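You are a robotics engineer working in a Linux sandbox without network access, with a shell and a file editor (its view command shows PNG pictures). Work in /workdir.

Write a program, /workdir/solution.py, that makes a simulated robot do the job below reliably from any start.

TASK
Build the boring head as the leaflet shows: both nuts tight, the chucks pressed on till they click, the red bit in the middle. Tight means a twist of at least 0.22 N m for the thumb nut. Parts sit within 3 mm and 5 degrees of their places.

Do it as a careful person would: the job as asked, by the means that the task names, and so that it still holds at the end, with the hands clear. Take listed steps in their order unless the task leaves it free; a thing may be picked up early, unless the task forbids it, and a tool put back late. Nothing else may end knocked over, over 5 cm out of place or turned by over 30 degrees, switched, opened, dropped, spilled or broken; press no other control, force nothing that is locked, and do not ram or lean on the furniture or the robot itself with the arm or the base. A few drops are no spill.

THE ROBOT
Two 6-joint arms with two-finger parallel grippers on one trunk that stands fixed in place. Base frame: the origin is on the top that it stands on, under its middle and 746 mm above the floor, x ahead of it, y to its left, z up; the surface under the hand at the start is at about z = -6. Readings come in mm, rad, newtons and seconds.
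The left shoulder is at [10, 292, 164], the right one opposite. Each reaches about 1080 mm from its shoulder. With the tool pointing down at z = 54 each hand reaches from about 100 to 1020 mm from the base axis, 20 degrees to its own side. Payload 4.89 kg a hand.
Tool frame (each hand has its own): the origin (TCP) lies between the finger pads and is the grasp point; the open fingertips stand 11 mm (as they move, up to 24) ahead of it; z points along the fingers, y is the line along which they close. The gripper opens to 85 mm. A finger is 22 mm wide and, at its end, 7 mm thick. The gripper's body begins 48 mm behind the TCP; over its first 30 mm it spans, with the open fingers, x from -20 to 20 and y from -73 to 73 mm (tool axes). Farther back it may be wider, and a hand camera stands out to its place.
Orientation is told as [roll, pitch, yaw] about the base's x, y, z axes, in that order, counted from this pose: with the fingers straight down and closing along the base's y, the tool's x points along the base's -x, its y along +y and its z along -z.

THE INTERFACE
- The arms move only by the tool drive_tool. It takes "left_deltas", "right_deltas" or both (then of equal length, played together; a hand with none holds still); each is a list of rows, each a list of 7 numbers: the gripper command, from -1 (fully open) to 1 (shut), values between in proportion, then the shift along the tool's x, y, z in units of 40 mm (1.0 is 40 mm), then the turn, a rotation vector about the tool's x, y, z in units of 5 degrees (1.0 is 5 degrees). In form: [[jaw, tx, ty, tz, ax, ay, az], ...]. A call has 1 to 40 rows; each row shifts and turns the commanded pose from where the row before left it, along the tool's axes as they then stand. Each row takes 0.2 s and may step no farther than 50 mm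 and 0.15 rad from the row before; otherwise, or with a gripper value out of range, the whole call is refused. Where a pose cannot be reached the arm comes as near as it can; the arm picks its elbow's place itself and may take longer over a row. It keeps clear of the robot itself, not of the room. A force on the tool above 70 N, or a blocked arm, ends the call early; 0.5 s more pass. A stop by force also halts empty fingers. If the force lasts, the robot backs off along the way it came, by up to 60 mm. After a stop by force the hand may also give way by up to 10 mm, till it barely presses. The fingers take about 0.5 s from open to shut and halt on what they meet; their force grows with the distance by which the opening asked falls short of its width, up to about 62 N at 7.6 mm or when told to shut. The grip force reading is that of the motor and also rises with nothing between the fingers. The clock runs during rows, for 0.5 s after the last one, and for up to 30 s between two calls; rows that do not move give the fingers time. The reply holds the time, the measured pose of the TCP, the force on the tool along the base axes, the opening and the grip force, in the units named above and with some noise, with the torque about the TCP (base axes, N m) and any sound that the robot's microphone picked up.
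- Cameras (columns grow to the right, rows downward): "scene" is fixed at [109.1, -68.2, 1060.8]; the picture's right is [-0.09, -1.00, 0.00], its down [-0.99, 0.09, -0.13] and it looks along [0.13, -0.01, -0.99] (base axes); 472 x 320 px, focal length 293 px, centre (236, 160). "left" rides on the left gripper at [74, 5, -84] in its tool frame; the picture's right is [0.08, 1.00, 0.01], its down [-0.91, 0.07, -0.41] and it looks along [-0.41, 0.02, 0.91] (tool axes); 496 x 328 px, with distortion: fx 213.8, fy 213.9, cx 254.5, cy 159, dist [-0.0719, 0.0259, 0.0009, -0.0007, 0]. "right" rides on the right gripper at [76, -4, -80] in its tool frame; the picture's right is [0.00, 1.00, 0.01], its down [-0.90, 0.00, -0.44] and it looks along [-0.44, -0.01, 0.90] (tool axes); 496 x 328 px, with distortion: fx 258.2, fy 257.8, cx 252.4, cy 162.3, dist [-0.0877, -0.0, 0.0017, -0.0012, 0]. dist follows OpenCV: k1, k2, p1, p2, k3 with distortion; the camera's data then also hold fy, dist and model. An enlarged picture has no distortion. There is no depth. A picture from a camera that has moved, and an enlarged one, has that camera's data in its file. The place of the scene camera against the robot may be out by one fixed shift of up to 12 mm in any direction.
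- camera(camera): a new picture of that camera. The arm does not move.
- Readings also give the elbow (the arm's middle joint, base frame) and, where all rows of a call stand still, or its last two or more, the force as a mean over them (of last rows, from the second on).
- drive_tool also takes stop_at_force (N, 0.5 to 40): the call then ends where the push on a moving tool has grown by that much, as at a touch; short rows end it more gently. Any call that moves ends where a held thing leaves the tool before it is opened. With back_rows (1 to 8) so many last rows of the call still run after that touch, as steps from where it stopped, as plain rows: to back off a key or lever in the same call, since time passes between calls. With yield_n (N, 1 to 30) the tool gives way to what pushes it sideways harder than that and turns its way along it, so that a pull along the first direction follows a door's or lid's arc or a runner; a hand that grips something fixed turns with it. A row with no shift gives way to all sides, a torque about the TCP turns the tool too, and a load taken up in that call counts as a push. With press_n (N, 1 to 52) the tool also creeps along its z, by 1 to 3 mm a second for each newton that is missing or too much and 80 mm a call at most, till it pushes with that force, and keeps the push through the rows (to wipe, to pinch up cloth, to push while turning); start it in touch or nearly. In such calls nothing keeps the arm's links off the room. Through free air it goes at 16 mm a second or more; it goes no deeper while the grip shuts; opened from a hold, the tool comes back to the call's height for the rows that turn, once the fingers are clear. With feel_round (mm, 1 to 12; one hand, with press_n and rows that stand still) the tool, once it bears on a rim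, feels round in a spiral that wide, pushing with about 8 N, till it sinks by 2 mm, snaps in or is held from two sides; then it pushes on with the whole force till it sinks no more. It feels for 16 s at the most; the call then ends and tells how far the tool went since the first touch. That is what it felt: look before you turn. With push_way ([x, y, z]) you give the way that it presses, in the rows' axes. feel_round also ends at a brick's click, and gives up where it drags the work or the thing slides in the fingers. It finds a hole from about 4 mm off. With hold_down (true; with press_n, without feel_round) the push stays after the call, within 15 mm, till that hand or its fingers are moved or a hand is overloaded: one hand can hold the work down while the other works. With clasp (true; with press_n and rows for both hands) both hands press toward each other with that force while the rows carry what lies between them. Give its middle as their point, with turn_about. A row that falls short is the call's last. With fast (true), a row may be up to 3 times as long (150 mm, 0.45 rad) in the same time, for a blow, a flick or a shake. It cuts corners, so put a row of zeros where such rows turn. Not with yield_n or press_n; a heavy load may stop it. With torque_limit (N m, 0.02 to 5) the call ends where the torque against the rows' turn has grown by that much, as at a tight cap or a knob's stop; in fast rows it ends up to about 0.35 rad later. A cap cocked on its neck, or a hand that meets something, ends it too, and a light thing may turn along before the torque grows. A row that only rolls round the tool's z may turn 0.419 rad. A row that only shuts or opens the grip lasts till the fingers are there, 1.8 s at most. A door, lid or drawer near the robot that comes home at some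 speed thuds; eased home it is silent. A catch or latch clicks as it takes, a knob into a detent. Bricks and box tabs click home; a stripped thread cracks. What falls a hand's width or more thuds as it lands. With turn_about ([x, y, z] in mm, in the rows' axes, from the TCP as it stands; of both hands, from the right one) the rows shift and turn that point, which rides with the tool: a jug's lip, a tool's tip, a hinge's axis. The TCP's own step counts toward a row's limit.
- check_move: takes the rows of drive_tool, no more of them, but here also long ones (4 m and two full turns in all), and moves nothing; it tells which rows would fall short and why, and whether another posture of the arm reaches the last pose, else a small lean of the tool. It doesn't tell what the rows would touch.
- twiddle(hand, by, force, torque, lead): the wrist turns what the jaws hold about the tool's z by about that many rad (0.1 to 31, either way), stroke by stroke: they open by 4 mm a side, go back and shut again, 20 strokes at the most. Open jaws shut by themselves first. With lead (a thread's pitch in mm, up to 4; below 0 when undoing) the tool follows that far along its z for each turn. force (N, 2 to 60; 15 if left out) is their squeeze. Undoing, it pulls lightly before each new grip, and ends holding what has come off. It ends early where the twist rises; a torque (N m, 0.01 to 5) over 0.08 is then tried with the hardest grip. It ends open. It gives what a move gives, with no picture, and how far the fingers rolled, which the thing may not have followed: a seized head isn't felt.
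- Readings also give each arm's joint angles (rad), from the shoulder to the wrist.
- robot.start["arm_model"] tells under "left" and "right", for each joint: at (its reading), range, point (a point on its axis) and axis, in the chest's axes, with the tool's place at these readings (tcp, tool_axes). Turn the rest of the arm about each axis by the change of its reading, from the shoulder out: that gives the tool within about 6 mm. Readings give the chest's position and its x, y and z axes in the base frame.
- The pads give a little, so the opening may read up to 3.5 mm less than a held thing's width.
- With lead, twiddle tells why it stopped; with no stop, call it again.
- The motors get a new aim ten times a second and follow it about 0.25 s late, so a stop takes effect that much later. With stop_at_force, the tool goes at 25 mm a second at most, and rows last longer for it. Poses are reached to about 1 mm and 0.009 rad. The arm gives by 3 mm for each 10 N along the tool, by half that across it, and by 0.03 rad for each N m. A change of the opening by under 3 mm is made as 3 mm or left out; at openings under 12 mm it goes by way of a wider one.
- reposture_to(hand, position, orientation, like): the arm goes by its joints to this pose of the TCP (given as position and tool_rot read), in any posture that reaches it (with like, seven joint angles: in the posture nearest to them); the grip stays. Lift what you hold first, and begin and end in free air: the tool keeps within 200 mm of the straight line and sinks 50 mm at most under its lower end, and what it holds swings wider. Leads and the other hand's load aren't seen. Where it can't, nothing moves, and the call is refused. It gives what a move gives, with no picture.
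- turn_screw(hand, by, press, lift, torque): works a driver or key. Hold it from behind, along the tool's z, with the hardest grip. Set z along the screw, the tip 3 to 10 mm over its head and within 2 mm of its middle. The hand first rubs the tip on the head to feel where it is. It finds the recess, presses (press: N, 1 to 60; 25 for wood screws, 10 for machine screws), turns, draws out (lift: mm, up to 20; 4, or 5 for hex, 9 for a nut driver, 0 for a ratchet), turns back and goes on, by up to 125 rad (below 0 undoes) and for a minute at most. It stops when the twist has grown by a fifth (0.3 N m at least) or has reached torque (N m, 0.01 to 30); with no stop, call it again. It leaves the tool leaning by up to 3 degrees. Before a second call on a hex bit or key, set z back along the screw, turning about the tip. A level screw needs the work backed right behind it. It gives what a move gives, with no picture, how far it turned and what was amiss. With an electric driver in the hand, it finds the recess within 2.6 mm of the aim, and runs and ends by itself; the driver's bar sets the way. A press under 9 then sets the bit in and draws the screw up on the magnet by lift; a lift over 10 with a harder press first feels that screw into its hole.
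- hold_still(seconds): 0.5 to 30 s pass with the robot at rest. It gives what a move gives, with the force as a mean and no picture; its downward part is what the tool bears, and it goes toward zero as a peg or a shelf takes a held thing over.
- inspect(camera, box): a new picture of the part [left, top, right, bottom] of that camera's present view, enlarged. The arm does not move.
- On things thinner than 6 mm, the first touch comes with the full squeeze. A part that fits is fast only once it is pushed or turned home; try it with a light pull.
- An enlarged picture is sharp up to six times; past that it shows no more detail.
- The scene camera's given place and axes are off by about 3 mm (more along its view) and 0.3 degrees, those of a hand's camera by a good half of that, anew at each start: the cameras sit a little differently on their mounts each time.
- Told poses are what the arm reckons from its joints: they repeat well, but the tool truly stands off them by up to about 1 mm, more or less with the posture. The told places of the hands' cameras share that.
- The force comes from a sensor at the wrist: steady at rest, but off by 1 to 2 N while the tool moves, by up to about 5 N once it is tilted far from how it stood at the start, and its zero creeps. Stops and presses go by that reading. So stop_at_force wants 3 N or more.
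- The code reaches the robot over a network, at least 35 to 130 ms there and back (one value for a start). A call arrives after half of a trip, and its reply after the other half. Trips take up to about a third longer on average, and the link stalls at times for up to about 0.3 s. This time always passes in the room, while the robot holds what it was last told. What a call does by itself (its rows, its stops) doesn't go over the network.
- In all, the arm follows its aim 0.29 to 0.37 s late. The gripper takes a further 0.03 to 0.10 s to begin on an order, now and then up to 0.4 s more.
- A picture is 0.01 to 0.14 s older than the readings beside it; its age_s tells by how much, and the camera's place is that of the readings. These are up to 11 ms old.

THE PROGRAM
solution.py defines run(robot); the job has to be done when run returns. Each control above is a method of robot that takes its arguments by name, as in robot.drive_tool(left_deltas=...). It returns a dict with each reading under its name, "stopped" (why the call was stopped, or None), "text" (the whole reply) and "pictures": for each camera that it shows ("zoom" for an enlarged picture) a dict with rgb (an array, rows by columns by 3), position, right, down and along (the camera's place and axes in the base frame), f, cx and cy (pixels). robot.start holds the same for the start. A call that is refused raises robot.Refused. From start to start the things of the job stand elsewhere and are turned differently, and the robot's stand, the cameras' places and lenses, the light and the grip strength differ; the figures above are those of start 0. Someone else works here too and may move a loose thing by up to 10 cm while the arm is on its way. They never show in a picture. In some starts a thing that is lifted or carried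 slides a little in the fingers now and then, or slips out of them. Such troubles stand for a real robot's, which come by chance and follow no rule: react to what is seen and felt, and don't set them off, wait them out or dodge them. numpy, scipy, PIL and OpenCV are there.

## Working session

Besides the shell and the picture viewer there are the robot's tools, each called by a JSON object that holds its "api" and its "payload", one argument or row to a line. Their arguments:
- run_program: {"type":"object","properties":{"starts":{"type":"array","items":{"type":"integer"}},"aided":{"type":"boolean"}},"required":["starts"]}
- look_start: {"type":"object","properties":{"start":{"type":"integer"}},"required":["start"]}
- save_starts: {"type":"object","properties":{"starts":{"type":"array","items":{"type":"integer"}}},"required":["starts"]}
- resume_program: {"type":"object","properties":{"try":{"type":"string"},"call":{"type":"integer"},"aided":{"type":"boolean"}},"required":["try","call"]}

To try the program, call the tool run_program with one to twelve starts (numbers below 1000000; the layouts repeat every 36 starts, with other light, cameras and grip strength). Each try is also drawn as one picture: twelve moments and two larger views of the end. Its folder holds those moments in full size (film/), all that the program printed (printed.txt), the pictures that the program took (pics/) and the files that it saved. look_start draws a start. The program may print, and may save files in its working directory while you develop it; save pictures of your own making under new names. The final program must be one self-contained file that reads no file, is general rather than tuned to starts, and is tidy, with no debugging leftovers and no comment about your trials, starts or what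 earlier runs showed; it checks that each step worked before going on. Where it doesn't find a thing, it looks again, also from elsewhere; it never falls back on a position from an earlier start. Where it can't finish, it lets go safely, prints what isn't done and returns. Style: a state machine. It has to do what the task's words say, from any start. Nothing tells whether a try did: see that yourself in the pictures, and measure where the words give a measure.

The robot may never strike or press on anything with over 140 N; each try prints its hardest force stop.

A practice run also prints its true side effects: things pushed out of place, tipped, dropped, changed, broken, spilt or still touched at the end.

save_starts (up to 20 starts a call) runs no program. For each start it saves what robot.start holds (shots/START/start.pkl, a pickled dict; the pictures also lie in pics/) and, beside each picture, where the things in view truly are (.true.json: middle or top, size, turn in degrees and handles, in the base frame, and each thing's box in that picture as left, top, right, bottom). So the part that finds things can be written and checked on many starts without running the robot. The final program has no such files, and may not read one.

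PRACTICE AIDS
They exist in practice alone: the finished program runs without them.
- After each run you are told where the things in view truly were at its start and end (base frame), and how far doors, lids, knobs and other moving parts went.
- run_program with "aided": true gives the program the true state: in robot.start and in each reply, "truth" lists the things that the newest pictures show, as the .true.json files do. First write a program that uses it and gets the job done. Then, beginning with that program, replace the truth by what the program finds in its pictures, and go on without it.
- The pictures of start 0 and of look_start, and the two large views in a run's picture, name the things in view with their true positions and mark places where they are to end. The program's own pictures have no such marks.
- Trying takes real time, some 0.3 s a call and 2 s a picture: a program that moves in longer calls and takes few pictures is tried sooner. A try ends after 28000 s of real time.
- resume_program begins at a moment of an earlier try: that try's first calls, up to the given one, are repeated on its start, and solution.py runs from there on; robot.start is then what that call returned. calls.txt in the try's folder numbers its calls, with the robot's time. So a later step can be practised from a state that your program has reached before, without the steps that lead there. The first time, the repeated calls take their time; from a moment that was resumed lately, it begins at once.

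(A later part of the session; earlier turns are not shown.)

```bash
cd /workdir; cat src/35_scene.py src/40_arm.py
```

```text
# ---------------------------------------------------------------- what is where

LIKELY, SURE = 0.4, 0.54

# The room around the housing, which is bolted to the middle of the bench; x points away from the robot.
WORK_AREA = box(760, 1230, -50, 50, 20)
SIDE_WALL = box(3000, 200, -700, 1500, 0, -745)
LEAFLET_ROOM, UNKNOWN_ROOM = box(400, 900, 0, 290, 420), box(1200, 1400, 0, 290)


class Scene:
    """All that is known of the table and the things on it."""

    def __init__(self):
        self.table, self.scale, self.things, self.seated, self.doubted = -6.0, 1.0, [], [], []
        self.place_bench(Pose([280, 90, 0]))

    def place_bench(self, pose):
        cells, shape = Chart.GRID.reshape(-1, 3), Chart.GRID.shape[:2]
        free = np.all([body.distance(cells) > 4 for body in TRUNK], axis=0)
        self.bench, self.top = pose, (free & (Body(pose, [WORK_AREA]).distance(cells) < 0)).reshape(shape)
        self.unseen = self.top.copy()

    @property
    def fixtures(self):
        """The wall, and the leaflet with its props or else all the room in which it may stand."""
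        props = [Body(t.pose, [box(300, 420, -130, 2, -150)], t.scale) for t in self.of(LEAFLET)]
        doubt = Body(self.bench, [LEAFLET_ROOM if self.of(HOUSING) else UNKNOWN_ROOM])
        return [Body(self.bench, [SIDE_WALL])] + (props or [doubt])

    @property
    def large(self):
        return [t for t in self.things if t.kind.large]

    def of(self, kind):
        return [t for t in self.things if t.kind is kind]

    def loose(self, *kinds):
        return [t for t in self.things if t.kind in kinds and t not in self.seated]

    def besides(self, thing):
        return [t for t in self.things if t is not thing]

    def ground(self, points):
        """The height of the level face on which a thing would lie at each point."""
        heights = np.full(len(points), self.table)
        for thing in self.large:
            local = thing.into(points)
            for solid in thing.filled:
                if solid.form == "box" and thing.pose.tilt < 0.1:
                    over = np.all(np.abs(local - solid.middle)[:, :2] < solid.half[:2], axis=1)
                    heights[over] = np.maximum(heights[over], thing.out(Z * solid.z1)[2])
        return heights

    def guesses(self, kind, point, yaw):
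        """The ways in which a thing of the kind may lie with its mark near the point."""
        levels = np.unique(self.ground(point + np.vstack([circle(4), circle(9), circle(14)])))
        for level, tilt in product([self.table] if kind.large else levels, kind.rests):
            if kind.large:
                turns = [attitude(yaw + a + b, tilt) for a in np.arange(0, kind.period, np.pi) for b in (-0.06, 0, 0.06)]
            else:
                yaws, spins = (np.arange(0, 360, 12) * DEG, [0, 0.5]) if tilt else ([0], [0, 0.25, 0.5, 0.75])
                turns = [attitude(a, tilt) @ turn(Z, b) for a in yaws for b in {spin * kind.period for spin in spins}]
            for axes, scale in product(turns, (0.94, 1, 1.06) if kind is LEAFLET else [self.scale]):
                yield Thing(kind, Pose(R=axes), scale).resting(np.r_[point[:2], level])

    def identify(self, kind, point, yaw, views, freedom):
        """The best reading, if any, of what lies near the point as a thing of the kind."""
        guesses = list(self.guesses(kind, point, yaw))
        views = views_of(guesses[0], views)
        if not kind.large:
            views = sorted(views, key=lambda v: -v.shows(point + circle(15), self.large).sum() * v.pixels_per_mm(point))[:3]
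        reach, reaches = (24, (14, 8, 5, 3)) if kind.large else (10, (4, 3, 2))
        ranked = list(filter(self.has_room_for, sweep(guesses, views, reach)))
        firsts = list({round(t.pose.tilt, 1): t for t in ranked[::-1]}.values())
        readings = [fit(t, views, freedom, reaches, self.large) for t in dict.fromkeys(ranked[:3] + firsts)]
        return sorted(filter(self.has_room_for, readings), key=lambda thing: -thing.score)[:1]

    def has_room_for(self, thing):
        """Whether a small thing could lie there without being sunk into the robot or a large thing."""
        points = thing.surface(5)
        return thing.kind.large or all(np.mean(body.distance(points) < -2.5) < 0.12 for body in TRUNK + self.large)

    def spot(self, kind, chart, tries, freedom=slack()):
        """Readings of the clearest patches of the kind's paint that no known thing accounts for."""
        known = [t for t in self.things if t.score > SURE and t.kind.large == kind.large]
        fresh = ((point, yaw) for point, yaw in chart.patches(kind, self.scale)
                 if not any(t.distance(point[None])[0] < 3 for t in known)
                 and (kind is not LEAFLET or Body(self.bench, [LEAFLET_ROOM]).distance(point[None])[0] < 0))
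        return [thing for point, yaw in islice(fresh, tries) for thing in self.identify(kind, point, yaw, chart.views, freedom)]

    def bits_in_rack(self, views):
        return [fit(Thing(kind, Pose(rack.out([x, 0, RACK_HOLE_FLOOR])), self.scale), views, slack((2, 2, 0.3)), (3, 2), self.large)
                for rack, x, kind in product(self.of(RACK), BITS_AT, BITS)]

    def admit(self, readings):
        """Takes up the readings that are likely, have not been found wanting and do not clash with better ones."""
        for thing in sorted((t for t in readings if t.score > LIKELY), key=lambda t: -t.score):
            if any(same(thing, t) for t in self.doubted):
                continue
            rivals = [t for t in self.things if clash(thing, t) and not (thing.kind in BITS and t.kind is RACK)]
            alike = sorted((t for t in self.of(thing.kind) if t not in rivals), key=lambda t: -t.score)
            rivals += alike[count_of(thing.kind) - 1:]
            if all(t.score < thing.score and t.kind.large <= thing.kind.large for t in rivals):
                self.things = [t for t in self.things if t not in rivals] + [thing]

    def doubt(self, part):
        """Keeps a part only for want of a better one, or not at all if it is unlikely."""
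        part.score = min(part.score, SURE)
        self.doubted.append(part)
        if part.score <= LIKELY:
            self.things = self.besides(part)

    def lacks(self, kind):
        return sum(t.score > SURE for t in self.of(kind)) < count_of(kind)

    def find_housing(self, views):
        """Finds the housing, and by it the table's height and the size of all things."""
        readings = self.spot(HOUSING, Chart(views, self), 5, slack((8, 8, 4), scale=0.05))
        for reading, scale in product(sorted(readings, key=lambda t: -t.score)[:2], (0.93, 0.98, 1.02, 1.07)):
            self.admit([fit(Thing(HOUSING, reading.pose, scale), views, slack((8, 8, 4), scale=0.03), (5, 3, 2))])
        for housing in self.of(HOUSING):
            self.table, self.scale = housing.pose.p[2], housing.scale
            self.place_bench(Pose(housing.pose.p, attitude(wrap(housing.pose.yaw - np.pi / 2, np.pi))))

    def find_large(self, views):
        for kinds, tries in (([LEAFLET], 4), ([STAND, RACK], 4), ([COVER], 10)):
            if any(self.lacks(kind) for kind in kinds):
                chart = Chart(views, self)
                freedom = slack(scale=0.04 * (LEAFLET in kinds))
                self.admit([reading for kind in kinds for reading in self.spot(kind, chart, tries, freedom)])

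    def find_small(self, views):
        chart = Chart(views, self)
        seen = np.any([~self.top, *chart.shown], axis=0)
        self.unseen &= cv2.erode(seen.astype(np.uint8), np.ones((9, 9))) == 0
        self.admit(self.bits_in_rack(views))
        for kinds in ([SPINDLE], [BEARING], [CHUCK, NUT], [WASHER], BITS):
            self.admit([reading for kind in kinds if self.lacks(kind) for reading in self.spot(kind, chart, 8)])

    def mark_unseen(self, point, radius, unseen=True):
        self.unseen[self.top & (norm((Chart.GRID - point)[..., :2], axis=2) < radius)] = unseen

    def blind_spot(self, near):
        """A point amid a part of the table that is still to be searched, near the given one; None if there is none."""
        share = cv2.GaussianBlur(self.unseen.astype(np.float32), (0, 0), 20) * self.unseen
        costs = np.where(share > 0.08, norm(Chart.GRID - near, axis=2) - 250 * share, np.inf)
        return Chart.GRID.reshape(-1, 3)[costs.argmin()] if costs.min() < np.inf else None

    def confirm(self, part, views):
        """Measures a part and its neighbours in close views; it scores 0 unless the last view still shows it."""
        kind, others = part.kind, self.besides(part)
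        readings = [fit(part.at(part.pose), views, slack((3, 3, len(views))), (4, 3, 2), others)]
        if not kind.large:
            readings += self.identify(kind, part.out(kind.mark.mean(0)), 0, views, slack())
        readings = [fit(t, views, slack((2, 2, 0.7)), (1.5,), others) for t in readings]
        best = max(readings, key=lambda t: t.score + 0.02 * (t.pose.tilt < DEG))
        if len(views) > 1:
            askew = fit(best.at(best.pose), views, slack((3, 3, 4), (8, 8, 8)), (4, 3, 2, 1.5), others)
            if askew.score > best.score + 0.04:
                best = askew
        part.score = best.score if likeness(best, views[-1:], others) > 0.25 else 0.0
        if part.score <= LIKELY:
            return
        sunk = self.table - best.surface(2)[:, 2].min()
        part.pose = best.pose.shifted(sunk * Z * (sunk > -1.5))
        for other in others:
            if other.kind not in (HOUSING, LEAFLET) and other not in self.seated and other.distance(part.surface(8)).min() < 25:
                seen = fit(other.at(other.pose), views, slack((1, 1, 0.3), (0, 0, 30 / other.radius)), (3, 2), self.besides(other))
                other.pose = seen.pose if seen.score > LIKELY else other.pose


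def count_of(kind):
    return max(1, sum(seat.kind is kind for seat in SEATS))


def clash(a, b):
    """Whether two bodies would take up the same room."""
    apart, (small, big) = norm(a.middle - b.middle), sorted((a, b), key=lambda t: t.radius)
    if apart > a.radius + b.radius:
        return False
    return apart < 9 or np.mean(big.distance(small.surface(5)) < -2.5) > 0.12 or small.distance(big.surface(5)).min() < -5


def same(a, b):
    return a.kind is b.kind and norm(a.middle - b.middle) < 6 and angle_between(a.pose.z, b.pose.z) < 15 * DEG


# ---------------------------------------------------------------- the arms

ROW_SHIFT, ROW_TWIST, ROWS_PER_CALL = 40.0, 0.14, 40


class Setback(Exception):
    """A move or a step did not go as planned."""


class Load(NamedTuple):
    """A held part, its pose in the tool's frame and its width between the pads."""
    part: Thing
    hold: Pose
    width: float

    def tool_for(self, pose):
        return pose * self.hold.inv()


class Arm(Linkage):
    """An arm with its hand and camera.

    mount corrects the camera's told place (shift and turn in the tool's axes), and offset
    brings the arm's told positions into line with the other arm's at the housing.
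    """

    def __init__(self, robot, name, side):
        super().__init__(side)
        self.robot, self.name, self.load, self.other = robot, name, None, None
        self.mount, self.offset, self.calibrated, self.clicked = np.zeros(6), np.zeros(3), False, False
        self.note(robot.start)
        self.asked = min(self.opening, WIDE_OPEN)
        self.optics = robot.camera(camera=name)["pictures"][name]
        self.lens = self.pose.inv() * camera_pose(self.optics)

    def note(self, reply):
        self.pose = Pose(reply[f"{self.name}_position"] + self.offset, tool_axes(*reply[f"{self.name}_tool_rot"][::-1]))
        self.q = np.delete(reply[f"{self.name}_joint angles"], 2)
        self.opening = reply[f"{self.name}_opening"]
        self.stopped = reply["stopped"] or ""
        self.clicked |= "heard: snap" in reply["text"]
        if self.load:
            part = self.load.part
            part.pose = self.pose * self.load.hold
            if self.opening < self.load.width - 4.5:
                self.load = None
                raise Setback(f"the {part.kind.name} has slipped from the fingers")

    def rows(self, poses):
        steps = [a.inv() * b for a, b in zip([self.pose] + poses, poses)]
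        return [np.r_[1 - 2 * self.asked / WIDE_OPEN, s.p / 40, rotvec(s.R) / (5 * DEG)].tolist() for s in steps]

    def can_follow(self, poses):
        poses = poses[::-(len(poses) // ROWS_PER_CALL + 1)][::-1]
        return "every row is in reach" in self.robot.check_move(**{f"{self.name}_deltas": self.rows(poses)})["text"]

    def drive(self, poses, **options):
        rows = self.rows(poses)
        for first in range(0, len(rows), ROWS_PER_CALL):
            self.note(self.robot.drive_tool(**{f"{self.name}_deltas": rows[first:first + ROWS_PER_CALL]}, **options))
            if self.stopped:
                break

    def follow(self, poses, opening=None):
        """Goes through free air and comes to rest at the last pose."""
        self.asked = self.asked if opening is None else opening
        self.drive(poses + poses[-1:])
        if self.stopped or norm(self.pose.p - poses[-1].p) > 25:
            raise Setback(f"the {self.name} hand did not get where it was sent ({self.stopped or 'out of reach'})")

    def move(self, goal, step=25.0):
        self.follow(self.pose.steps_to(goal, step, ROW_TWIST))

    def rise(self, height):
        self.move(self.pose.shifted(height * Z))

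    def feel(self, goal, force=4.0, step=2.0):
        """Goes slowly toward the goal; tells whether it touched something on the way."""
        self.drive(self.pose.steps_to(goal, step, ROW_TWIST), stop_at_force=force)
        return bool(self.stopped)

    def press(self, force, poses=None, feel_round=0):
        """Pushes straight down; the hand gives way to the sides, or else feels around for a hole."""
        options = {"feel_round": feel_round} if feel_round else {"yield_n": 2}
        self.drive(poses or 12 * [self.pose], press_n=force, push_way=(-Z @ self.pose.R).tolist(), **options)

    def grip(self, opening):
        self.asked, self.load = opening, None
        self.drive([self.pose])

    def twiddle(self, by, lead, **options):
        self.note(self.robot.twiddle(hand=self.name, by=by, lead=lead, **options))
        self.asked = self.opening

    @lru_cache(None)
    def hand(self, opening):
        """The solids of the hand in the tool's frame."""
        x, y, z = self.lens.p
        return tuple(finger_solids(opening) + [tube(84, -285, -78), box(34, 50, -115, -68, -39),
                                               box(38, 36, z - 30, z + 6, x + 4, y), box(x, 30, z - 40, z - 5, x / 2)])

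    @lru_cache(None)
    def hand_points(self, opening):
        """Points on the hand, and the room that each needs besides: none at the fingers' ends."""
        ends = np.vstack([s.surface(4) for s in self.hand(opening)[:4]])
        rest = np.vstack([s.surface(11) for s in self.hand(opening)[4:]])
        return np.vstack([ends, rest]), np.r_[np.zeros(len(ends)), np.full(len(rest), 4.0)]

    def bodies(self, pose=None, margin=0):
        """The links and the hand, as they stand or as they would with the tool at a pose."""
        links = self.links(self.joints(pose) if pose else self.q)
        hand = Body(pose or self.pose, self.hand(round(self.opening)))
        return [link_body(start, end, radius + margin) for start, end, radius in links] + [hand]

    def picture(self, frame):
        reply = self.robot.inspect(camera=self.name, box=[int(round(edge)) for edge in frame])
        fingers = Body(self.pose, finger_solids(self.load.width if self.load else self.opening))
        return View(reply["pictures"]["zoom"], self, [fingers] + TRUNK + FOOT_PLATES + self.bodies()[:2] + self.other.bodies())

    def look(self, point, radius):
        """An enlarged picture of what lies within the radius of a point."""
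        optics, local = self.optics, (self.pose * self.lens).into(point)
        size = np.array(optics["rgb"].shape[1::-1])
        ray = local[:2] / local[2]
        middle = [optics["cx"], optics["cy"]] + optics["f"] * ray * (1 + optics["dist"][0] * ray @ ray)
        half = size * np.clip(radius * optics["f"] * np.hypot(1, norm(ray)) / local[2] / size[1], 1 / 12, 1 / 2)
        middle = np.clip(middle, half, size - half)
        return self.picture([*(middle - half), *(middle + half)])

    def look_around(self):
        """Four enlarged pictures that cover what the camera sees ahead of the fingers."""
        size = np.tile(self.optics["rgb"].shape[1::-1], 2)
        return [self.picture(size * [x, y, x + 0.45, y + 0.42]) for x in (0.08, 0.47) for y in (0.0, 0.32)]
```

```bash
cd /workdir; cat src/50_planning.py src/90_dev.py
```

```text
# ---------------------------------------------------------------- planning

CRUISE_GAP, ARM_GAP, CRUISE_FLOOR, HOVER = 12.0, 12.0, 72.0, 55.0
DETOURS = ((360, 140), (450, -200))
PARK_BEARINGS = np.array([-18, -7, 5, 17, 40, 65, 95, 125]) * DEG


class Plan(NamedTuple):
    """A grasp: where the tool goes, from where and how wide it comes, and whether the part can go straight to its seat."""
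    cost: float
    tool: Pose
    hover: Pose
    grip: Grip
    opening: float
    direct: bool


class Space:
    """The room in which an arm can move, with one part left out and the other hand at some pose."""

    def __init__(self, arm, scene, without=None, other_at=None):
        self.arm, self.scene, self.other_at = arm, scene, other_at
        self.bodies = scene.besides(without) + scene.fixtures + TRUNK + arm.other.bodies(other_at, ARM_GAP)
        self.middles, self.radii = np.array([b.middle for b in self.bodies]), np.array([b.radius for b in self.bodies])

    def gaps(self, tool, opening, load=None, leeway=0.0):
        """The free room at points all over the hand, the outer links and the load."""
        q = self.arm.joints(tool, leeway)
        if q is None:
            return np.array([-99.0])
        points, needs = self.arm.hand_points(round(opening))
        if load:
            carried = load.part.at(load.hold).surface(8)
            points, needs = np.vstack([points, carried]), np.r_[needs, np.zeros(len(carried))]
        links = self.arm.links(q)
        points = tool.out(points)
        gaps = np.min([link_body(*link).distance(points) for link in links[:2]], axis=0)
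        for start, end, radius in links[2:]:
            inset = 0.6 * radius * unit(end - start)
            points = np.vstack([points, np.linspace(start + inset, end - inset, 9)])
            needs, gaps = np.r_[needs, 9 * [radius]], np.r_[gaps, 9 * [999]]
        gaps = np.minimum(gaps, points[:, 2] - self.scene.table)
        apart = np.sqrt((points ** 2).sum(1) - 2 * self.middles @ points.T + (self.middles ** 2).sum(1)[:, None] + 1e-6)
        for k in np.flatnonzero((apart - needs).min(1) < self.radii + 20):
            gaps = np.minimum(gaps, self.bodies[k].distance(points, needs + 20))
        return gaps - needs

    def crowding(self, tool, opening, least):
        """A cost for how near things come to the hand; infinite where they come nearer than the least."""
        gaps = self.gaps(tool, opening)
        return np.sqrt(np.sum(ramp(gaps, 7, 0) ** 2)) / 2 if gaps.min() > least else np.inf

    def effort(self, tool, q=None):
        """A cost for the joints' way to a pose."""
        goal = self.arm.joints(tool)
        return np.inf if goal is None else 0.4 * np.abs(goal - (self.arm.q if q is None else q)).max()

    def swings(self, stops, height):
        """Poses from stop to stop at one height, with all joints turning evenly."""
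        joints = [self.arm.joints(Pose([*stop.p[:2], height], stop.R), 0.15) for stop in stops]
        if any(q is None for q in joints):
            return []
        poses = [self.arm.tool_at(q) for a, b in zip(joints, joints[1:]) for q in np.linspace(a, b, int(np.abs(b - a).max() / 0.125) + 2)]
        return [Pose([*pose.p[:2], height], pose.R) for pose in poses]

    def route(self, goal, opening):
        """A clear way to the goal, as low as may be: up, across and down. None if there is none."""
        arm, start = self.arm, self.arm.pose
        vias = [[]] + [[Pose([x, y * arm.side, 0], tool_axes(0))] for x, y in DETOURS]

        def room(tool):
            return self.gaps(tool, opening, arm.load, 0.15).min()

        ends = [(end.p[:2], room(end)) for end in (start, goal)]
        low, high = sorted((start.p[2], goal.p[2]))
        heights = [*(high + np.array([0, 35, 70, 120, 190, 280])), *np.arange(low, high, 45)[::-1]]
        for via, height in product(vias, heights):
            corners = [start] + self.swings([start, *via, goal], height) + [goal]
            poses = [pose for a, b in zip(corners, corners[1:]) if norm(a.p - b.p) + 100 * norm(a.R - b.R) > 0.1
                     for pose in a.steps_to(b, ROW_SHIFT, ROW_TWIST)] or [goal]
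            if len(corners) > 2 and all(room(pose) > min(CRUISE_GAP, *(gap + 0.1 * norm(pose.p[:2] - xy) - 3 for xy, gap in ends))
                                        for pose in poses):
                return poses
        return None

    def reach(self, goal, opening, onward=()):
        """Takes the hand to the goal, if there is a way and the arm can go on to the onward poses."""
        poses = self.route(goal, opening)
        if not poses or not self.arm.can_follow(poses + list(onward)):
            return False
        self.arm.follow(poses, None if self.arm.load else opening)
        return True

    def parking(self, clear_of=None):
        """A pose off to the side, if asked turned so that the shoulder leaves the room over a point free."""
        def room(pose):
            column = clear_of + np.outer(np.arange(0, 400, 40), Z)
            return min(170, *(body.distance(column, 200).min() for body in arm.bodies(pose)[1:]))

        arm, wall = self.arm, self.scene.fixtures[0]
        poses = [Pose(arm.shoulder + turn(Z, a) @ [335, 0, 240], tool_axes(a)) for a in arm.side * PARK_BEARINGS]
        poses[1:] = takewhile(lambda pose: all(wall.distance(b.surface(40)).min() > 25 for b in arm.bodies(pose)), poses[1:])
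        usual = poses[:4][-1]
        return usual if clear_of is None else max([usual] + poses, key=room)

    def vantage(self, point, distance, yaw, pitch, slant):
        """The tool's pose from which the camera sees the point at a slant from the fingers' direction."""
        axes = tool_axes(yaw, pitch)
        return Pose(point - axes @ (self.arm.lens.p + distance * turn(Y, -slant) @ Z), axes)

    def face(self, point, distance, away_from=None):
        """Brings the camera to where it sees the point, if asked from another side than a given eye."""
        options = []
        for yaw, (pitch, slant, cost), farther in product(range(0, 360, 30), ((18, 14, 0), (0, 22, 1), (-22, 22, 2)), (0, 1, 2)):
            tool = self.vantage(point, distance + 80 * farther, yaw * DEG, pitch * DEG, slant * DEG)
            if away_from is None or angle_between(tool.out(self.arm.lens.p) - point, away_from - point) > 20 * DEG:
                options.append((cost + 1.5 * farther + self.effort(tool), tool))
        tools = (tool for _, tool in sorted(options, key=lambda option: option[0])
                 if self.gaps(tool, WIDE_OPEN).min() > CRUISE_GAP and self.in_sight(point, tool))
        return any(self.reach(tool, WIDE_OPEN) for tool in islice(tools, 20))

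    def in_sight(self, point, tool):
        own = [link_body(*link) for link in self.arm.links(self.arm.joints(tool))[:2]]
        points, eye = point + circle(18, 10), tool.out(self.arm.lens.p)
        return not any(body.hides(points, eye).any() for body in own + TRUNK + self.arm.other.bodies())

    def grasps(self, part, grip, most_lean=50):
        """The tool's poses for a grip on a part as it lies."""
        spins = np.arange(2) * np.pi if part.kind.large else heading(Z @ part.pose.R) + np.arange(0, 360, 15) * DEG
        for spin, lean, aside in product(spins, {grip.lean, -grip.lean}, {grip.aside, -grip.aside}):
            axes = tool_axes(spin, lean * DEG) @ turn(Z, grip.roll * DEG)
            back = [aside, 0, fingertip(grip.width * part.scale) - grip.beyond * part.scale]
            tool = part.pose * Pose(grip.height * part.scale * Z - axes @ back, axes)
            if angle_between(tool.z, -Z) < most_lean * DEG:
                yield tool

    def way_in(self, tool, opening):
        """A pose from which the hand can go straight to the given one: over it, or else behind it. None if there is none."""
        ways = (way for way in (Z, -tool.z) if all(self.gaps(tool.shifted(d * way), opening).min() > 0.3 for d in (8, 20, 35, HOVER)))
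        return next((tool.shifted(HOVER * way) for way in ways), None)

    def seatings(self, load, poses, q=None):
        """Costs and poses of the tool for the load at one of the poses, the best first."""
        tools = [load.tool_for(pose) for pose in poses]
        options = [(self.effort(t, q) + self.crowding(t.shifted(2.5 * Z), load.width + 8, 0), t) for t in tools]
        return sorted((option for option in options if option[0] < np.inf), key=lambda option: option[0])

    def free_spots(self, near):
        """Places on the table with room all around, those near a point first."""
        spots = Chart.GRID[::7, ::7][cv2.erode(self.scene.top.astype(np.uint8), np.ones((41, 41)))[::7, ::7] > 0]
        spots = spots + self.scene.table * Z
        room = np.min([body.distance(spots + 10 * Z, 200) - (70 if body in TRUNK or body.radius > 200 else 0)
                       for body in self.bodies], axis=0)
        costs = norm(spots - near, axis=1) / 8 - np.minimum(room, 65) + 999 * (norm(spots - self.arm.shoulder, axis=1) < 340)
        for _ in range(7):
            spot = spots[costs.argmin()]
            costs[norm(spots - spot, axis=1) < 100] = np.inf
            yield spot

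    def set_downs(self, load, tool, spots):
        """The ways to lay the load on one of the spots, the handiest rest first: its number and the tool's pose."""
        for (number, tilt), spot in product(enumerate(load.part.kind.rests), spots):
            axes = turn(Y, tilt) @ turn(Z, -heading(Z @ load.hold.R))
            if angle_between(load.tool_for(Pose(R=axes)).z, -Z) > 52 * DEG or not stable(load.part.kind, tilt):
                continue
            poses = [load.part.at(Pose(R=turn(Z, yaw) @ axes)).resting(spot).pose for yaw in np.arange(0, 360, 30) * DEG]
            goals = (goal for _, goal in self.seatings(load, poses, self.arm.joints(tool, 0.15)))
            for goal in islice((goal for goal in goals if self.is_handy(load.part.at(goal * load.hold))), 3):
                yield number, goal

    def is_handy(self, part):
        """Whether there is ample room for the best grip that a part allows as it lies."""
        for grip in GRIPS[part.kind]:
            tools = [tool for tool in self.grasps(part, grip) if abs(tool.R[2, 1]) < 0.1]
            if tools:
                turns = [Pose(part.middle, turn(Z, angle)) * Pose(-part.middle) for angle in (-15 * DEG, 15 * DEG)]
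                return any(all(self.gaps((t * tool).shifted(10 * Z), grip.width + 14).min() > 6 for t in turns) for tool in tools)
        return False

    def plans(self, part, seat_poses):
        """Grasps of a part with which it can go to its seat, or else be laid down handier; the best first."""
        kind, plans, around = part.kind, [], Space(self.arm, self.scene, part, self.other_at)
        spots = list(around.free_spots(part.middle))
        for grip in GRIPS[kind]:
            if sum(plan.cost < grip.cost + 2 for plan in plans) > 4:
                break
            width, found = grip.width * part.scale, []
            for tool in (t for t in self.grasps(part, grip, 62) if around.gaps(t, width).min() > 0.2):
                cost, opening = min((self.crowding(tool, width + play, 0.3) + 14 / play, width + play) for play in (14, 8, 4.5))
                hover = cost < np.inf and self.way_in(tool, opening)
                if hover:
                    cost += grip.cost + self.effort(tool) + 8 * abs(tool.R[2, 1]) + 20 * (angle_between(tool.z, -Z) > 50 * DEG)
                    found.append(Plan(cost, tool, hover, grip, opening, False))
            outlooks = {}
            for plan in sorted(found, key=lambda plan: plan.cost):
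                load = Load(part, plan.tool.inv() * part.pose, width)
                key = tuple(np.round(load.hold.z, 1))
                if key not in outlooks:
                    outlooks[key] = around.outlook(load, plan.tool, seat_poses, spots)
                plans.append(plan._replace(cost=plan.cost + outlooks[key], direct=outlooks[key] == 0))
        return sorted((plan for plan in plans if plan.cost < np.inf), key=lambda plan: plan.cost)

    def outlook(self, load, tool, seat_poses, spots):
        """The cost of what follows a grasp: none if it leads straight to the seat."""
        most_lean = (32 if stable(load.part.kind, 0) else 50) * DEG
        if angle_between(load.hold.z, -Z) < most_lean and self.seatings(load, seat_poses):
            return 0
        return 10 + 15 * next(self.set_downs(load, tool, spots), [np.inf])[0]


def stable(kind, tilt):
    """Whether a part stays at that tilt on the bare table."""
    return tilt > 0 if kind in BITS else tilt == 0 or kind is not WASHER




# ================================================================ development harness
import pickle, time, traceback, sys, re
np.set_printoptions(precision=1, suppress=True, linewidth=220)
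LIMIT = 2600
class _Rec:
    def __init__(s, robot):
        s.robot, s.Refused, s.start, s.log, s.t = robot, robot.Refused, robot.start, [], 0
        s.keep('start', {}, robot.start)
    def keep(s, name, k, r):
        r = dict(r)
        r['pictures'] = {n: dict(p, rgb=cv2.imencode('.png', p['rgb'])[1]) for n, p in r.get('pictures', {}).items() if name in ('camera', 'inspect')}
        s.log.append((name, k, r)); s.t = r.get('time_s', s.t)
    def __getattr__(s, name):
        def call(**k):
            if s.t > LIMIT or len(s.log) > 1800 or 'JOB' in globals() and (JOB.setbacks > 8 or JOB.steps > 70): raise SystemError('dev limit')
            r = getattr(s.robot, name)(**k); s.keep(name, k, r)
            h = 'left' if 'left_deltas' in k or k.get('hand') == 'left' else 'right'
            if name == 'check_move':
                if 'every row' not in r['text']: print('     x', len(k[h+'_deltas']), r['text'][:150].replace('\n', ' '))
            elif name in ('drive_tool', 'twiddle'):
                ex = [l for l in r['text'].split('\n') if not l.startswith(('left_', 'right_', 'chest', 'head pan', 'time_s', 'left joints', 'right joints', 'stopped', 'stops so far')) and l != r['stopped']]
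                o = ' '.join(f'{a[:5]}{b:.0f}' for a, b in k.items() if a in ('press_n', 'feel_round', 'stop_at_force'))
                st = re.sub(r'stopped in row \d+ \(\w+ hand\): |; the commanded pose.*', '', r['stopped'] or ''); st = 'TOUCH' if 'as much as was asked' in st else 'SANK' if 'it sank' in st else st[:110]
                if ex or o or st: print(f"  #{len(s.log)-1} {name[:2]} {o} p{np.array(r[h+'_position'])} F{np.array(r[h+'_ft_force']).round().astype(int)} o{r[h+'_opening']}", st, re.sub(r'the \w+ tool went since the first touch', '', str(ex or ''))[:200])
            return r
        return call
def _t(t): return f"{t.kind.name} {t.score:.2f} {t.middle} t{t.pose.tilt/DEG:.0f} y{t.pose.yaw/DEG:.0f}"
_N = {'ball bearing':BEARING,'geared spindle':SPINDLE,'thumb nut':NUT,'quick chuck':CHUCK,'gear cover':COVER,'thick washer':WASHER,'red dowel bit':RED_BIT,'black dowel bit':BLACK_BIT}
def _true(p):
    t = next((e[2].get('truth') for e in JOB.robot.log[::-1] if e[0] == 'drive_tool'), None) or []
    t = [x for x in (t['things'] if isinstance(t, dict) else t) if _N.get(x['name']) is p.kind]
    if not t: return ''
    x = min(t, key=lambda x: norm(x['centre'] - p.middle)); return f"TRUE{x['centre'] - p.middle} t{x['tilt']}"
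def _wrap(cls, name, before=None, after=None):
    f = getattr(cls, name)
    def g(self, *a, **k):
        b = before(self, *a) if before else None
        r = f(self, *a, **k)
        if after: after(self, r, b, *a)
        return r
    setattr(cls, name, g)
_SC = []
for _s in State:
    if _s is not State.END:
        _wrap(Job, _s.name.lower(), lambda j, n=_s.name: (_SC.append((len(j.robot.log)-1, n, len(j.todo), [(t.kind.name, t.pose.p, t.pose.R, t.scale, t.score, t in j.scene.seated, t is j.part) for t in j.scene.things])), n != 'CHOOSE' and print(f"{j.robot.t:.0f}s #{len(j.robot.log)-1} >{n} {j.arm.name[0]} {j.part.kind.name if j.part else ''}")))
_wrap(Job, 'calibrate', None, lambda j, r, b: print('   mount', j.arm.mount * [1, 1, 1, 1000, 1000, 1000], 'offset', j.arm.offset, f's {j.scene.scale:.4f}', j.housing.pose.p))
_wrap(Scene, 'doubt', lambda s, p: print('DOUBT: ', _t(p)))
_wrap(Job, 'touch', None, lambda j, r, b, p, *a: print(f'   touch {r:+.2f}'))
_wrap(Scene, 'find_small', lambda s, v: list(s.things), lambda s, r, b, v: print('   found', '; '.join(_t(t) for t in s.things if t not in b or not s.seated and t.kind.large), 'LACKS', [k.name for k in GRIPS if s.lacks(k)]))
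_wrap(Scene, 'confirm', lambda s, p, v: p.middle, lambda s, r, b, p, v: print('   confirm', _t(p), 'moved', p.middle - b, _true(p)))
_wrap(Space, 'plans', lambda *a: time.process_time(), lambda s, r, b, *a: print(f'   plans {len(r)} {time.process_time()-b:.1f}s', *[f'{p.cost:.1f} {tuple(p.grip)[:4]} o{p.opening:.0f} {p.direct}' for p in r[:1]]))
_wrap(Job, 'insert', None, lambda j, r, b: r is State.FASTEN and print('   foot-home', j.part.kind.name, j.part.pose.p - j.on_seat(j.seat.home)))
_wrap(Job, 'check', None, lambda j, r, b: print('   checked', _true(j.part)))
_fit = fit
def fit(thing, *a, **k):
    p = thing.pose.p; r = _fit(thing, *a, **k)
    if sys._getframe(1).f_code.co_name in ('check', 'calibrate'): print('   fit', sys._getframe(1).f_code.co_name, _t(r), 'moved', r.pose.p - p)
    return r
def run(robot):
    rec = _Rec(robot); t0 = time.time()
    try:
        global JOB; JOB = Job(rec); JOB.run()
    except Exception:
        traceback.print_exc(file=sys.stdout)
    print(f'END sim {rec.t:.0f}s real {time.time()-t0:.0f}s cpu {time.process_time():.0f}s')
    pickle.dump(rec.log, open('log.pkl', 'wb')); pickle.dump(_SC, open('scenes.pkl', 'wb')); print('\n' * 3000)
```

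```bash
cd /workdir; cat src/60_job.py
```

```text
# ---------------------------------------------------------------- the job

SURVEY_POINTS = ((330, 350), (130, 130), (400, 40))
MOST_SETBACKS, MOST_STEPS = 12, 160


class State(Enum):
    SURVEY = auto()
    CALIBRATE = auto()
    CHOOSE = auto()
    SEARCH = auto()
    EXAMINE = auto()
    APPROACH = auto()
    PICK = auto()
    LAY_DOWN = auto()
    INSERT = auto()
    FASTEN = auto()
    CHECK = auto()
    RECOVER = auto()
    FINISH = auto()
    END = auto()


class Job:
    """The state machine: the method named like a state does its work and returns the next state."""

    def __init__(self, robot):
        self.robot, self.scene, self.todo = robot, Scene(), list(SEATS)
        self.arms = left, right = Arm(robot, "left", 1), Arm(robot, "right", -1)
        left.other, right.other, self.arm = right, left, left
        self.part, self.views, self.lost_at = None, [], None
        self.setbacks, self.steps, self.searches = 0, 0, 0
        self.moved_aside = []

    def run(self):
        state = State.SURVEY
        while state is not State.END:
            self.steps += 1
            if self.steps > MOST_STEPS or self.setbacks > MOST_SETBACKS:
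                state = State.FINISH
            try:
                state = getattr(self, state.name.lower())()
            except (Setback, self.robot.Refused) as trouble:
                print(f"{state.name}: {trouble}")
                self.setbacks += 1
                state = State.END if state is State.FINISH else State.RECOVER
        for seat in self.todo:
            print(f"Not done: the {seat.kind.name} at {seat.x * self.scene.scale:+.0f} mm along the housing.")

    @property
    def seat(self):
        return self.todo[0]

    @property
    def housing(self):
        return self.scene.of(HOUSING)[0]

    def space(self):
        return Space(self.arm, self.scene, self.part if self.arm.load else None)

    def on_seat(self, height):
        return self.housing.out([self.seat.x, 0, height])

    def seat_poses(self):
        """The poses in which the part would be at home; a gear's teeth must meet its neighbour's gaps."""
        if self.part.kind is not self.seat.kind:
            return []
        yaw = self.housing.pose.yaw
        if self.part.kind is SPINDLE and self.scene.seated[-1].kind is SPINDLE:
            yaw = 2 * yaw - self.scene.seated[-1].pose.yaw + TOOTH / 2
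        spins = np.arange(0, 2 * np.pi, self.part.kind.period or 15 * DEG)
        return [Pose(self.on_seat(self.seat.home), attitude(yaw + spin)) for spin in spins]

    def park(self, arm, clear_of=None):
        pose = Space(arm, self.scene).parking(clear_of)
        return norm(pose.p - arm.pose.p) < 10 or Space(arm, self.scene).reach(pose, WIDE_OPEN)

    def engage(self, arm, point=None):
        """Makes an arm the working one and parks the other."""
        self.arm = arm
        if not (self.park(arm.other, point) or self.park(arm) and self.park(arm.other, point)):
            raise Setback(f"there is no way to park the {arm.other.name} arm")

    def prospect(self, arm):
        """A cost for fetching the part with an arm."""
        part = self.part
        parked = Space(arm.other, self.scene).parking(part.middle)
        plans = Space(arm, self.scene, other_at=parked).plans(part, self.seat_poses())
        return (plans[0].cost if plans else 99) + norm(part.middle - arm.shoulder) / 100 + 2 * (arm is not self.arm)

    def face(self, point, distance):
        """Turns a camera on the point: that of the nearer arm, or else the other's."""
        for arm in sorted(self.arms, key=lambda arm: norm(point - arm.shoulder) - 200 * (arm is self.arm)):
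            self.engage(arm, point)
            if self.space().face(point, distance):
                return True
        return False

    def come_over(self, point, height, opening):
        """Brings the upright fingers over a point; returns the tool's pose for their tips at the point."""
        arm, space = self.arm, self.space()
        tools = [Pose(point + fingertip(opening) * Z, tool_axes(arm.pose.yaw + yaw)) for yaw in np.arange(0, 360, 15) * DEG]
        tools.sort(key=lambda tool: space.effort(tool) + space.crowding(tool.shifted(12 * Z), opening, 1))
        tool = next((t for t in tools[:6] if space.reach(t.shifted(height * Z), opening or arm.asked, [t])), None)
        if tool is None:
            raise Setback("there is no way to the housing")
        return tool

    def touch(self, point, force=0, shaft=0):
        """Sets the shut fingers on a level face near the point and presses; returns how far over the point it lies.

        Where a shaft of some length stands on the face, the fingers come open and hold it straight.
        """
        arm, opening = self.arm, 24 if shaft else 0
        tool = self.come_over(point, shaft + 24, opening)
        arm.grip(opening)
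        if not arm.feel(tool.shifted(-7 * Z), step=3):
            raise Setback("the fingers felt nothing where a face was expected")
        if force:
            arm.grip(0)
            arm.press(force)
        height = arm.pose.p[2] - tool.p[2]
        arm.grip(opening)
        arm.rise(shaft + HOVER)
        return height

    def study(self, part):
        """Close pictures of a part from two sides."""
        views, distance = [], 160 + 0.6 * part.radius
        while len(views) < 2 and self.space().face(part.middle, distance, views[0].camera.p if views else None):
            views.append(self.arm.look(part.middle, part.radius + 22))
        if not views:
            raise Setback(f"there is no place from which to see the {part.kind.name}")
        return views

    def is_on_seat(self, part, height):
        """Whether the part stands upright on the seat's axis, with its foot under the height."""
        x, y, z = part.pose.p - self.on_seat(height)
        return part.kind is self.seat.kind and np.hypot(x, y) < 2.5 and z < 0 and part.pose.tilt < 6 * DEG

    def hover(self):
        """Brings the open hand over the best grasp of the part that it can get to, and returns that plan."""
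        space = self.space()
        for plan in space.plans(self.part, self.seat_poses())[:60]:
            if space.reach(plan.hover, plan.opening, [plan.tool]):
                return plan
        raise Setback(f"the {self.arm.name} hand has no way to take the {self.part.kind.name}")

    def doubt(self, part):
        """Starts a search of the whole table for a part that is gone or may have been misread."""
        self.scene.doubt(part)
        self.scene.mark_unseen(part.middle, np.inf)
        self.lost_at = part.middle
        return State.SEARCH

    # ------------------------------------------------------------ states

    def survey(self):
        """Looks over the whole table from high up for the large things."""
        for arm in self.arms:
            arm.rise(max(0, 400 - arm.pose.p[2]))
        for arm, (x, y) in product(self.arms[::-1], SURVEY_POINTS):
            self.engage(arm)
            if self.space().face(np.array([x + 40 * self.setbacks, y * arm.side, 0]), 450):
                self.views += arm.look_around()
        self.scene.find_housing(self.views)
        if not self.scene.of(HOUSING):
            raise Setback("the housing is not to be seen")
        self.scene.find_large(self.views)
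        self.lost_at = self.housing.middle
        return State.CALIBRATE

    def calibrate(self):
        """Sees the housing from all sides and touches it: that fixes its place and the camera's mount."""
        arm, scene, views = self.arm.other if self.arm.calibrated else self.arm, self.scene, []
        self.engage(arm)
        for yaw, x, distance in ((-135, 0, 250), (-90, -50, 170), (-30, 0, 180), (30, 0, 250), (90, 50, 170), (135, 0, 180)):
            space, point = self.space(), self.housing.out([x, 0, BLOCK_TOP])
            if space.reach(space.vantage(point, distance, heading(point - arm.shoulder) + yaw * DEG, 0, 20 * DEG), WIDE_OPEN):
                views.append(arm.look(point, 0.48 * distance))
        others = scene.besides(self.housing)
        seen = self.housing.at(self.housing.pose)
        fit(seen, views, slack((4, 4, 4), scale=0 if arm.other.calibrated else 0.02), (6, 4, 3, 2, 1.5), others, arm=arm)
        if len(views) < 3 or seen.score < LIKELY:
            raise Setback("the housing could not be measured")
        point = seen.out([20, 0, BLOCK_TOP])
        error = self.touch(point)
        seen.pose = seen.pose.shifted(error * Z)
        arm.mount[2] -= error
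        arm.calibrated = True
        if not arm.other.calibrated:
            self.housing.pose, self.housing.scale, self.housing.score = seen.pose, seen.scale, 1.0
            scene.table, scene.scale = seen.pose.p[2], seen.scale
            return State.CALIBRATE
        arm.offset = self.housing.pose.p - seen.pose.p
        arm.pose = arm.pose.shifted(arm.offset)
        for thing in others:
            thing.pose = Pose([*thing.pose.p[:2], scene.table], thing.pose.R)
            thing.scale = thing.scale if thing.kind is LEAFLET else scene.scale
            fit(thing, self.views, slack((4, 4, 0.3)), (5, 3, 2), scene.besides(thing))
        scene.find_small(self.views)
        return State.CHOOSE

    def choose(self):
        """Picks the part for the next seat, or a neighbour that stands in the way of it."""
        if not self.todo:
            return State.FINISH
        parts = self.scene.loose(self.seat.kind)
        if not parts or any(map(self.scene.lacks, GRIPS)) and self.scene.blind_spot(self.lost_at) is not None:
            return State.SEARCH
        self.part = min(parts, key=lambda t: (t.troubles // 2, t.score <= SURE, norm(t.middle - self.arm.pose.p)))
        if self.part.troubles > 3 and self.part not in self.scene.doubted:
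            return self.doubt(self.part)
        if self.part.troubles > 1:
            for other in self.scene.loose(BEARING, SPINDLE, COVER, NUT, CHUCK):
                if other not in [self.part, *self.moved_aside] and other.distance(self.part.surface(8)).min() < 22:
                    return self.move_aside(other)
        return State.EXAMINE

    def move_aside(self, part):
        self.part, self.lost_at = part, part.middle
        self.moved_aside.append(part)
        self.scene.mark_unseen(part.middle, 60)
        return State.EXAMINE

    def search(self):
        """Looks for missing parts: closely at doubtful ones, then where it has not looked, at last under the gears."""
        scene = self.scene
        for part in scene.loose(*GRIPS):
            if part.score <= SURE and part not in scene.doubted:
                part.score, self.part = 0.0, part
                if part.troubles < 2 and self.face(part.middle, 180):
                    scene.confirm(part, self.study(part))
                if part.score <= SURE:
                    scene.doubt(part)
                return State.CHOOSE
        point = scene.blind_spot(self.lost_at)
        if point is not None:
            scene.mark_unseen(point, 60, False)
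            if self.face(point, 340 - 50 * self.searches):
                views = self.arm.look_around()
                scene.find_large(views)
                scene.find_small(views)
            return State.CHOOSE
        for gear in scene.loose(SPINDLE):
            if gear not in self.moved_aside:
                return self.move_aside(gear)
        self.searches, scene.doubted = self.searches + 1, []
        scene.mark_unseen(self.lost_at, np.inf)
        return State.CHOOSE if self.searches < 3 else State.FINISH

    def examine(self):
        """Chooses the arm for the part and measures it closely; a part that is on its seat already stays there."""
        part, troubles = self.part, self.part.troubles
        prospects = {arm: self.prospect(arm) for arm in self.arms}
        arms = [arm for arm in sorted(self.arms, key=prospects.get) if prospects[arm] < min(prospects.values()) + 50]
        self.engage(arms[troubles % len(arms)], part.middle)
        self.views, self.arm.clicked = self.study(part), False
        self.scene.confirm(part, self.views)
        if part.score <= (LIKELY if part in self.scene.doubted else SURE):
            return self.doubt(part)
        return State.FASTEN if self.is_on_seat(part, self.seat.caught) and (troubles % 3 or part.kind is NUT) else State.APPROACH

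    def approach(self):
        """Goes over the part and measures it once more from there."""
        self.hover()
        self.views.append(self.arm.look(self.part.middle, self.part.radius + 12))
        self.scene.confirm(self.part, self.views)
        return State.PICK if self.part.score > LIKELY else self.doubt(self.part)

    def pick(self):
        """Takes the part, checks its width between the fingers and lifts it."""
        arm, part, plan = self.arm, self.part, self.hover()
        arm.feel(plan.tool.shifted(-plan.grip.feel * Z), force=5, step=4)
        if arm.pose.p[2] > plan.tool.p[2] + 3:
            raise Setback(f"the fingers met something over the {part.kind.name}")
        arm.grip(0)
        width = plan.grip.width * part.scale
        if not -4 < arm.opening - width < 2.5:
            raise Setback(f"the fingers shut to {arm.opening:.1f} mm, which is not the {part.kind.name}'s width")
        miss = arm.pose.inv() * plan.tool
        arm.load = Load(part, Pose(miss.p * (X + Z), turn(rotvec(miss.R) * Y)) * plan.tool.inv() * part.pose, width)
        self.searches, self.scene.doubted = 0, [t for t in self.scene.doubted if t is not part]
        arm.move(plan.hover)
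        arm.rise(max(0, self.scene.table + CRUISE_FLOOR - part.surface(8)[:, 2].min()))
        return State.INSERT if plan.direct else State.LAY_DOWN

    def lay_down(self):
        """Sets the held part on a free spot, so that it can be taken again in a better way."""
        arm, part, space = self.arm, self.part, self.space()
        spots = list(space.free_spots((part.middle + self.housing.middle) / 2))
        goals = chain((goal for _, goal in space.set_downs(arm.load, arm.pose, spots)),
                      (arm.load.tool_for(part.resting(spot).pose) for spot in spots))
        goal = next((goal for goal in goals if space.reach(goal.shifted(30 * Z), arm.load.width, [goal])), None)
        if goal is None:
            raise Setback(f"there is no place to lay the {part.kind.name}")
        arm.feel(goal.shifted(-6 * Z), step=3)
        arm.grip(min(WIDE_OPEN, arm.load.width + 16))
        arm.rise(HOVER + 15)
        return State.CHOOSE

    def insert(self):
        """Lowers the held part onto its seat by touch, and lets go once it is caught there."""
        arm, part, seat, space = self.arm, self.part, self.seat, self.space()
        entry, caught, home = (self.on_seat(height)[2] for height in (seat.entry, seat.caught, seat.home))
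        goals = (goal for _, goal in space.seatings(arm.load, self.seat_poses()))
        goal = next((g for g in goals if space.reach(g.shifted((entry - home + 22) * Z), arm.load.width, [g])), None)
        if goal is None:
            return State.LAY_DOWN
        arm.move(goal.shifted((entry - home + 12) * Z))
        arm.feel(goal.shifted(-3 * Z), force=7)
        for search in (0, 3, 5):
            if part.pose.p[2] > caught and search:
                arm.press(8, feel_round=search)
            if part.pose.p[2] > caught:
                self.wiggle()
                arm.feel(arm.pose.shifted((home - 3 - part.pose.p[2]) * Z), force=10)
        if part.pose.p[2] > caught:
            raise Setback(f"the {part.kind.name} stands {part.pose.p[2] - home:.1f} mm over its seat")
        if part.pose.p[2] > home + 1.2 and part.kind not in (NUT, WASHER):
            arm.press(22)
        arm.grip(arm.load.width + 9)
        arm.rise(part.pose.p[2] + part.height + fingertip(0) + 24 - arm.pose.p[2])
        return State.FASTEN

    def wiggle(self):
        """Turns the held part to and fro about its axis under a light push."""
        axis, angles = Pose(self.part.pose.p), np.sin(np.linspace(0, 2 * np.pi, 24)) * (0.5 if self.part.kind.large else 10) * DEG
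        self.arm.press(10, [axis * Pose(R=turn(Z, angle)) * axis.inv() * self.arm.pose for angle in angles])

    def fasten(self):
        """Screws a nut down, or presses a push fit till it has clicked or is felt to be home."""
        part, seat = self.part, self.seat
        if part.kind is NUT:
            self.tighten()
        elif seat.face and not (part.kind is CHUCK and self.arm.clicked):
            face, shaft = self.on_seat(seat.home + seat.face), round(part.height - seat.face * part.scale)
            if not any(abs(self.touch(face, FIRM_PUSH, shaft)) < limit for limit in (0.8, 1.2, 1.8)):
                raise Setback(f"the {part.kind.name} does not go home")
        return State.CHECK

    def tighten(self):
        """Turns the nut till it has borne the full twist twice running, down on its washer."""
        arm, nut, grip, lead = self.arm, self.part, GRIPS[NUT][0], THREAD_PITCH * self.scene.scale
        rim = self.on_seat(self.housing.into(nut.pose.p)[2] + grip.height + 1)
        arm.feel(self.come_over(rim, 24, grip.width + 12), step=4)
        down, borne = self.on_seat(self.seat.home + grip.height + 4)[2] + fingertip(grip.width), 0
        for _ in range(9):
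            arm.twiddle(3 if borne else 31, 0.01 if borne else lead, torque=NUT_TORQUE)
            borne = borne + 1 if "rose to the torque" in arm.stopped else 0
            if borne == 2 and arm.pose.p[2] < down:
                return
            if borne == 2:
                arm.twiddle(-4, -lead)
                borne = 0
        raise Setback("the nut does not come tight")

    def check(self):
        """Looks whether the part is at home: from where the hand is, and in doubt from two more sides."""
        arm, part, scene = self.arm, self.part, self.scene
        home = part.at(Pose(self.on_seat(self.seat.home), attitude(part.pose.yaw)))
        arm.rise(max(0, home.pose.p[2] + part.height + fingertip(0) + HOVER - arm.pose.p[2]))
        arm.grip(max(arm.asked, 60))
        views = [arm.look(home.middle, part.radius + 12)]
        seen = fit(home.at(home.pose), views, slack((0.5, 0.5, 2)), (4, 2, 1.5), scene.besides(part))
        if seen.score < SURE or norm(seen.middle - home.middle) > 2:
            seen = fit(seen, self.study(home), slack((2, 2, 3)), (4, 3, 2, 1.5), scene.besides(part))
        if seen.score < LIKELY or norm(seen.middle - home.middle) > 2.8:
            raise Setback(f"the {part.kind.name} is not seen in its place")
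        part.pose, part.score = Pose(home.pose.p, seen.pose.R), 1.0
        scene.seated.append(part)
        print(f"The {part.kind.name} at {self.todo.pop(0).x * scene.scale:+.0f} mm is seated.")
        self.setbacks = self.steps = 0
        return State.CHOOSE

    def recover(self):
        """Frees the hand and lifts it; a part that is still held is tried once more and then laid down."""
        arm, part = self.arm, self.part
        if not arm.load:
            arm.grip(min(WIDE_OPEN, arm.opening + 10))
        arm.rise(np.clip(self.scene.table + 230 - arm.pose.p[2], 0, 80))
        if arm.load:
            return State.INSERT if self.setbacks % 2 else State.LAY_DOWN
        if part in self.scene.loose(*GRIPS):
            part.troubles += 1
            self.let_fall(part)
        if all(arm.calibrated for arm in self.arms):
            return State.CHOOSE
        return State.CALIBRATE if self.scene.of(HOUSING) else State.SURVEY

    def let_fall(self, part):
        """Supposes a part that was last known in the air to have dropped onto its seat or onto what lies below."""
        seat, ground = self.seat, self.scene.ground(part.middle[None])[0]
        if self.is_on_seat(part, seat.entry + 100):
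            part.pose = Pose(self.on_seat(max(seat.home, seat.caught - 4)), part.pose.R)
        elif part.surface(8)[:, 2].min() > ground + 10:
            part.pose = part.resting(np.r_[part.middle[:2], ground]).pose

    def finish(self):
        arm = self.arm
        if arm.load:
            arm.feel(arm.pose.shifted((self.scene.table - arm.pose.p[2]) * Z), step=4)
        arm.grip(min(WIDE_OPEN, arm.opening + 10))
        arm.rise(max(0, self.scene.table + 230 - arm.pose.p[2]))
        self.park(arm)
        return State.END


def run(robot):
    Job(robot).run()
```

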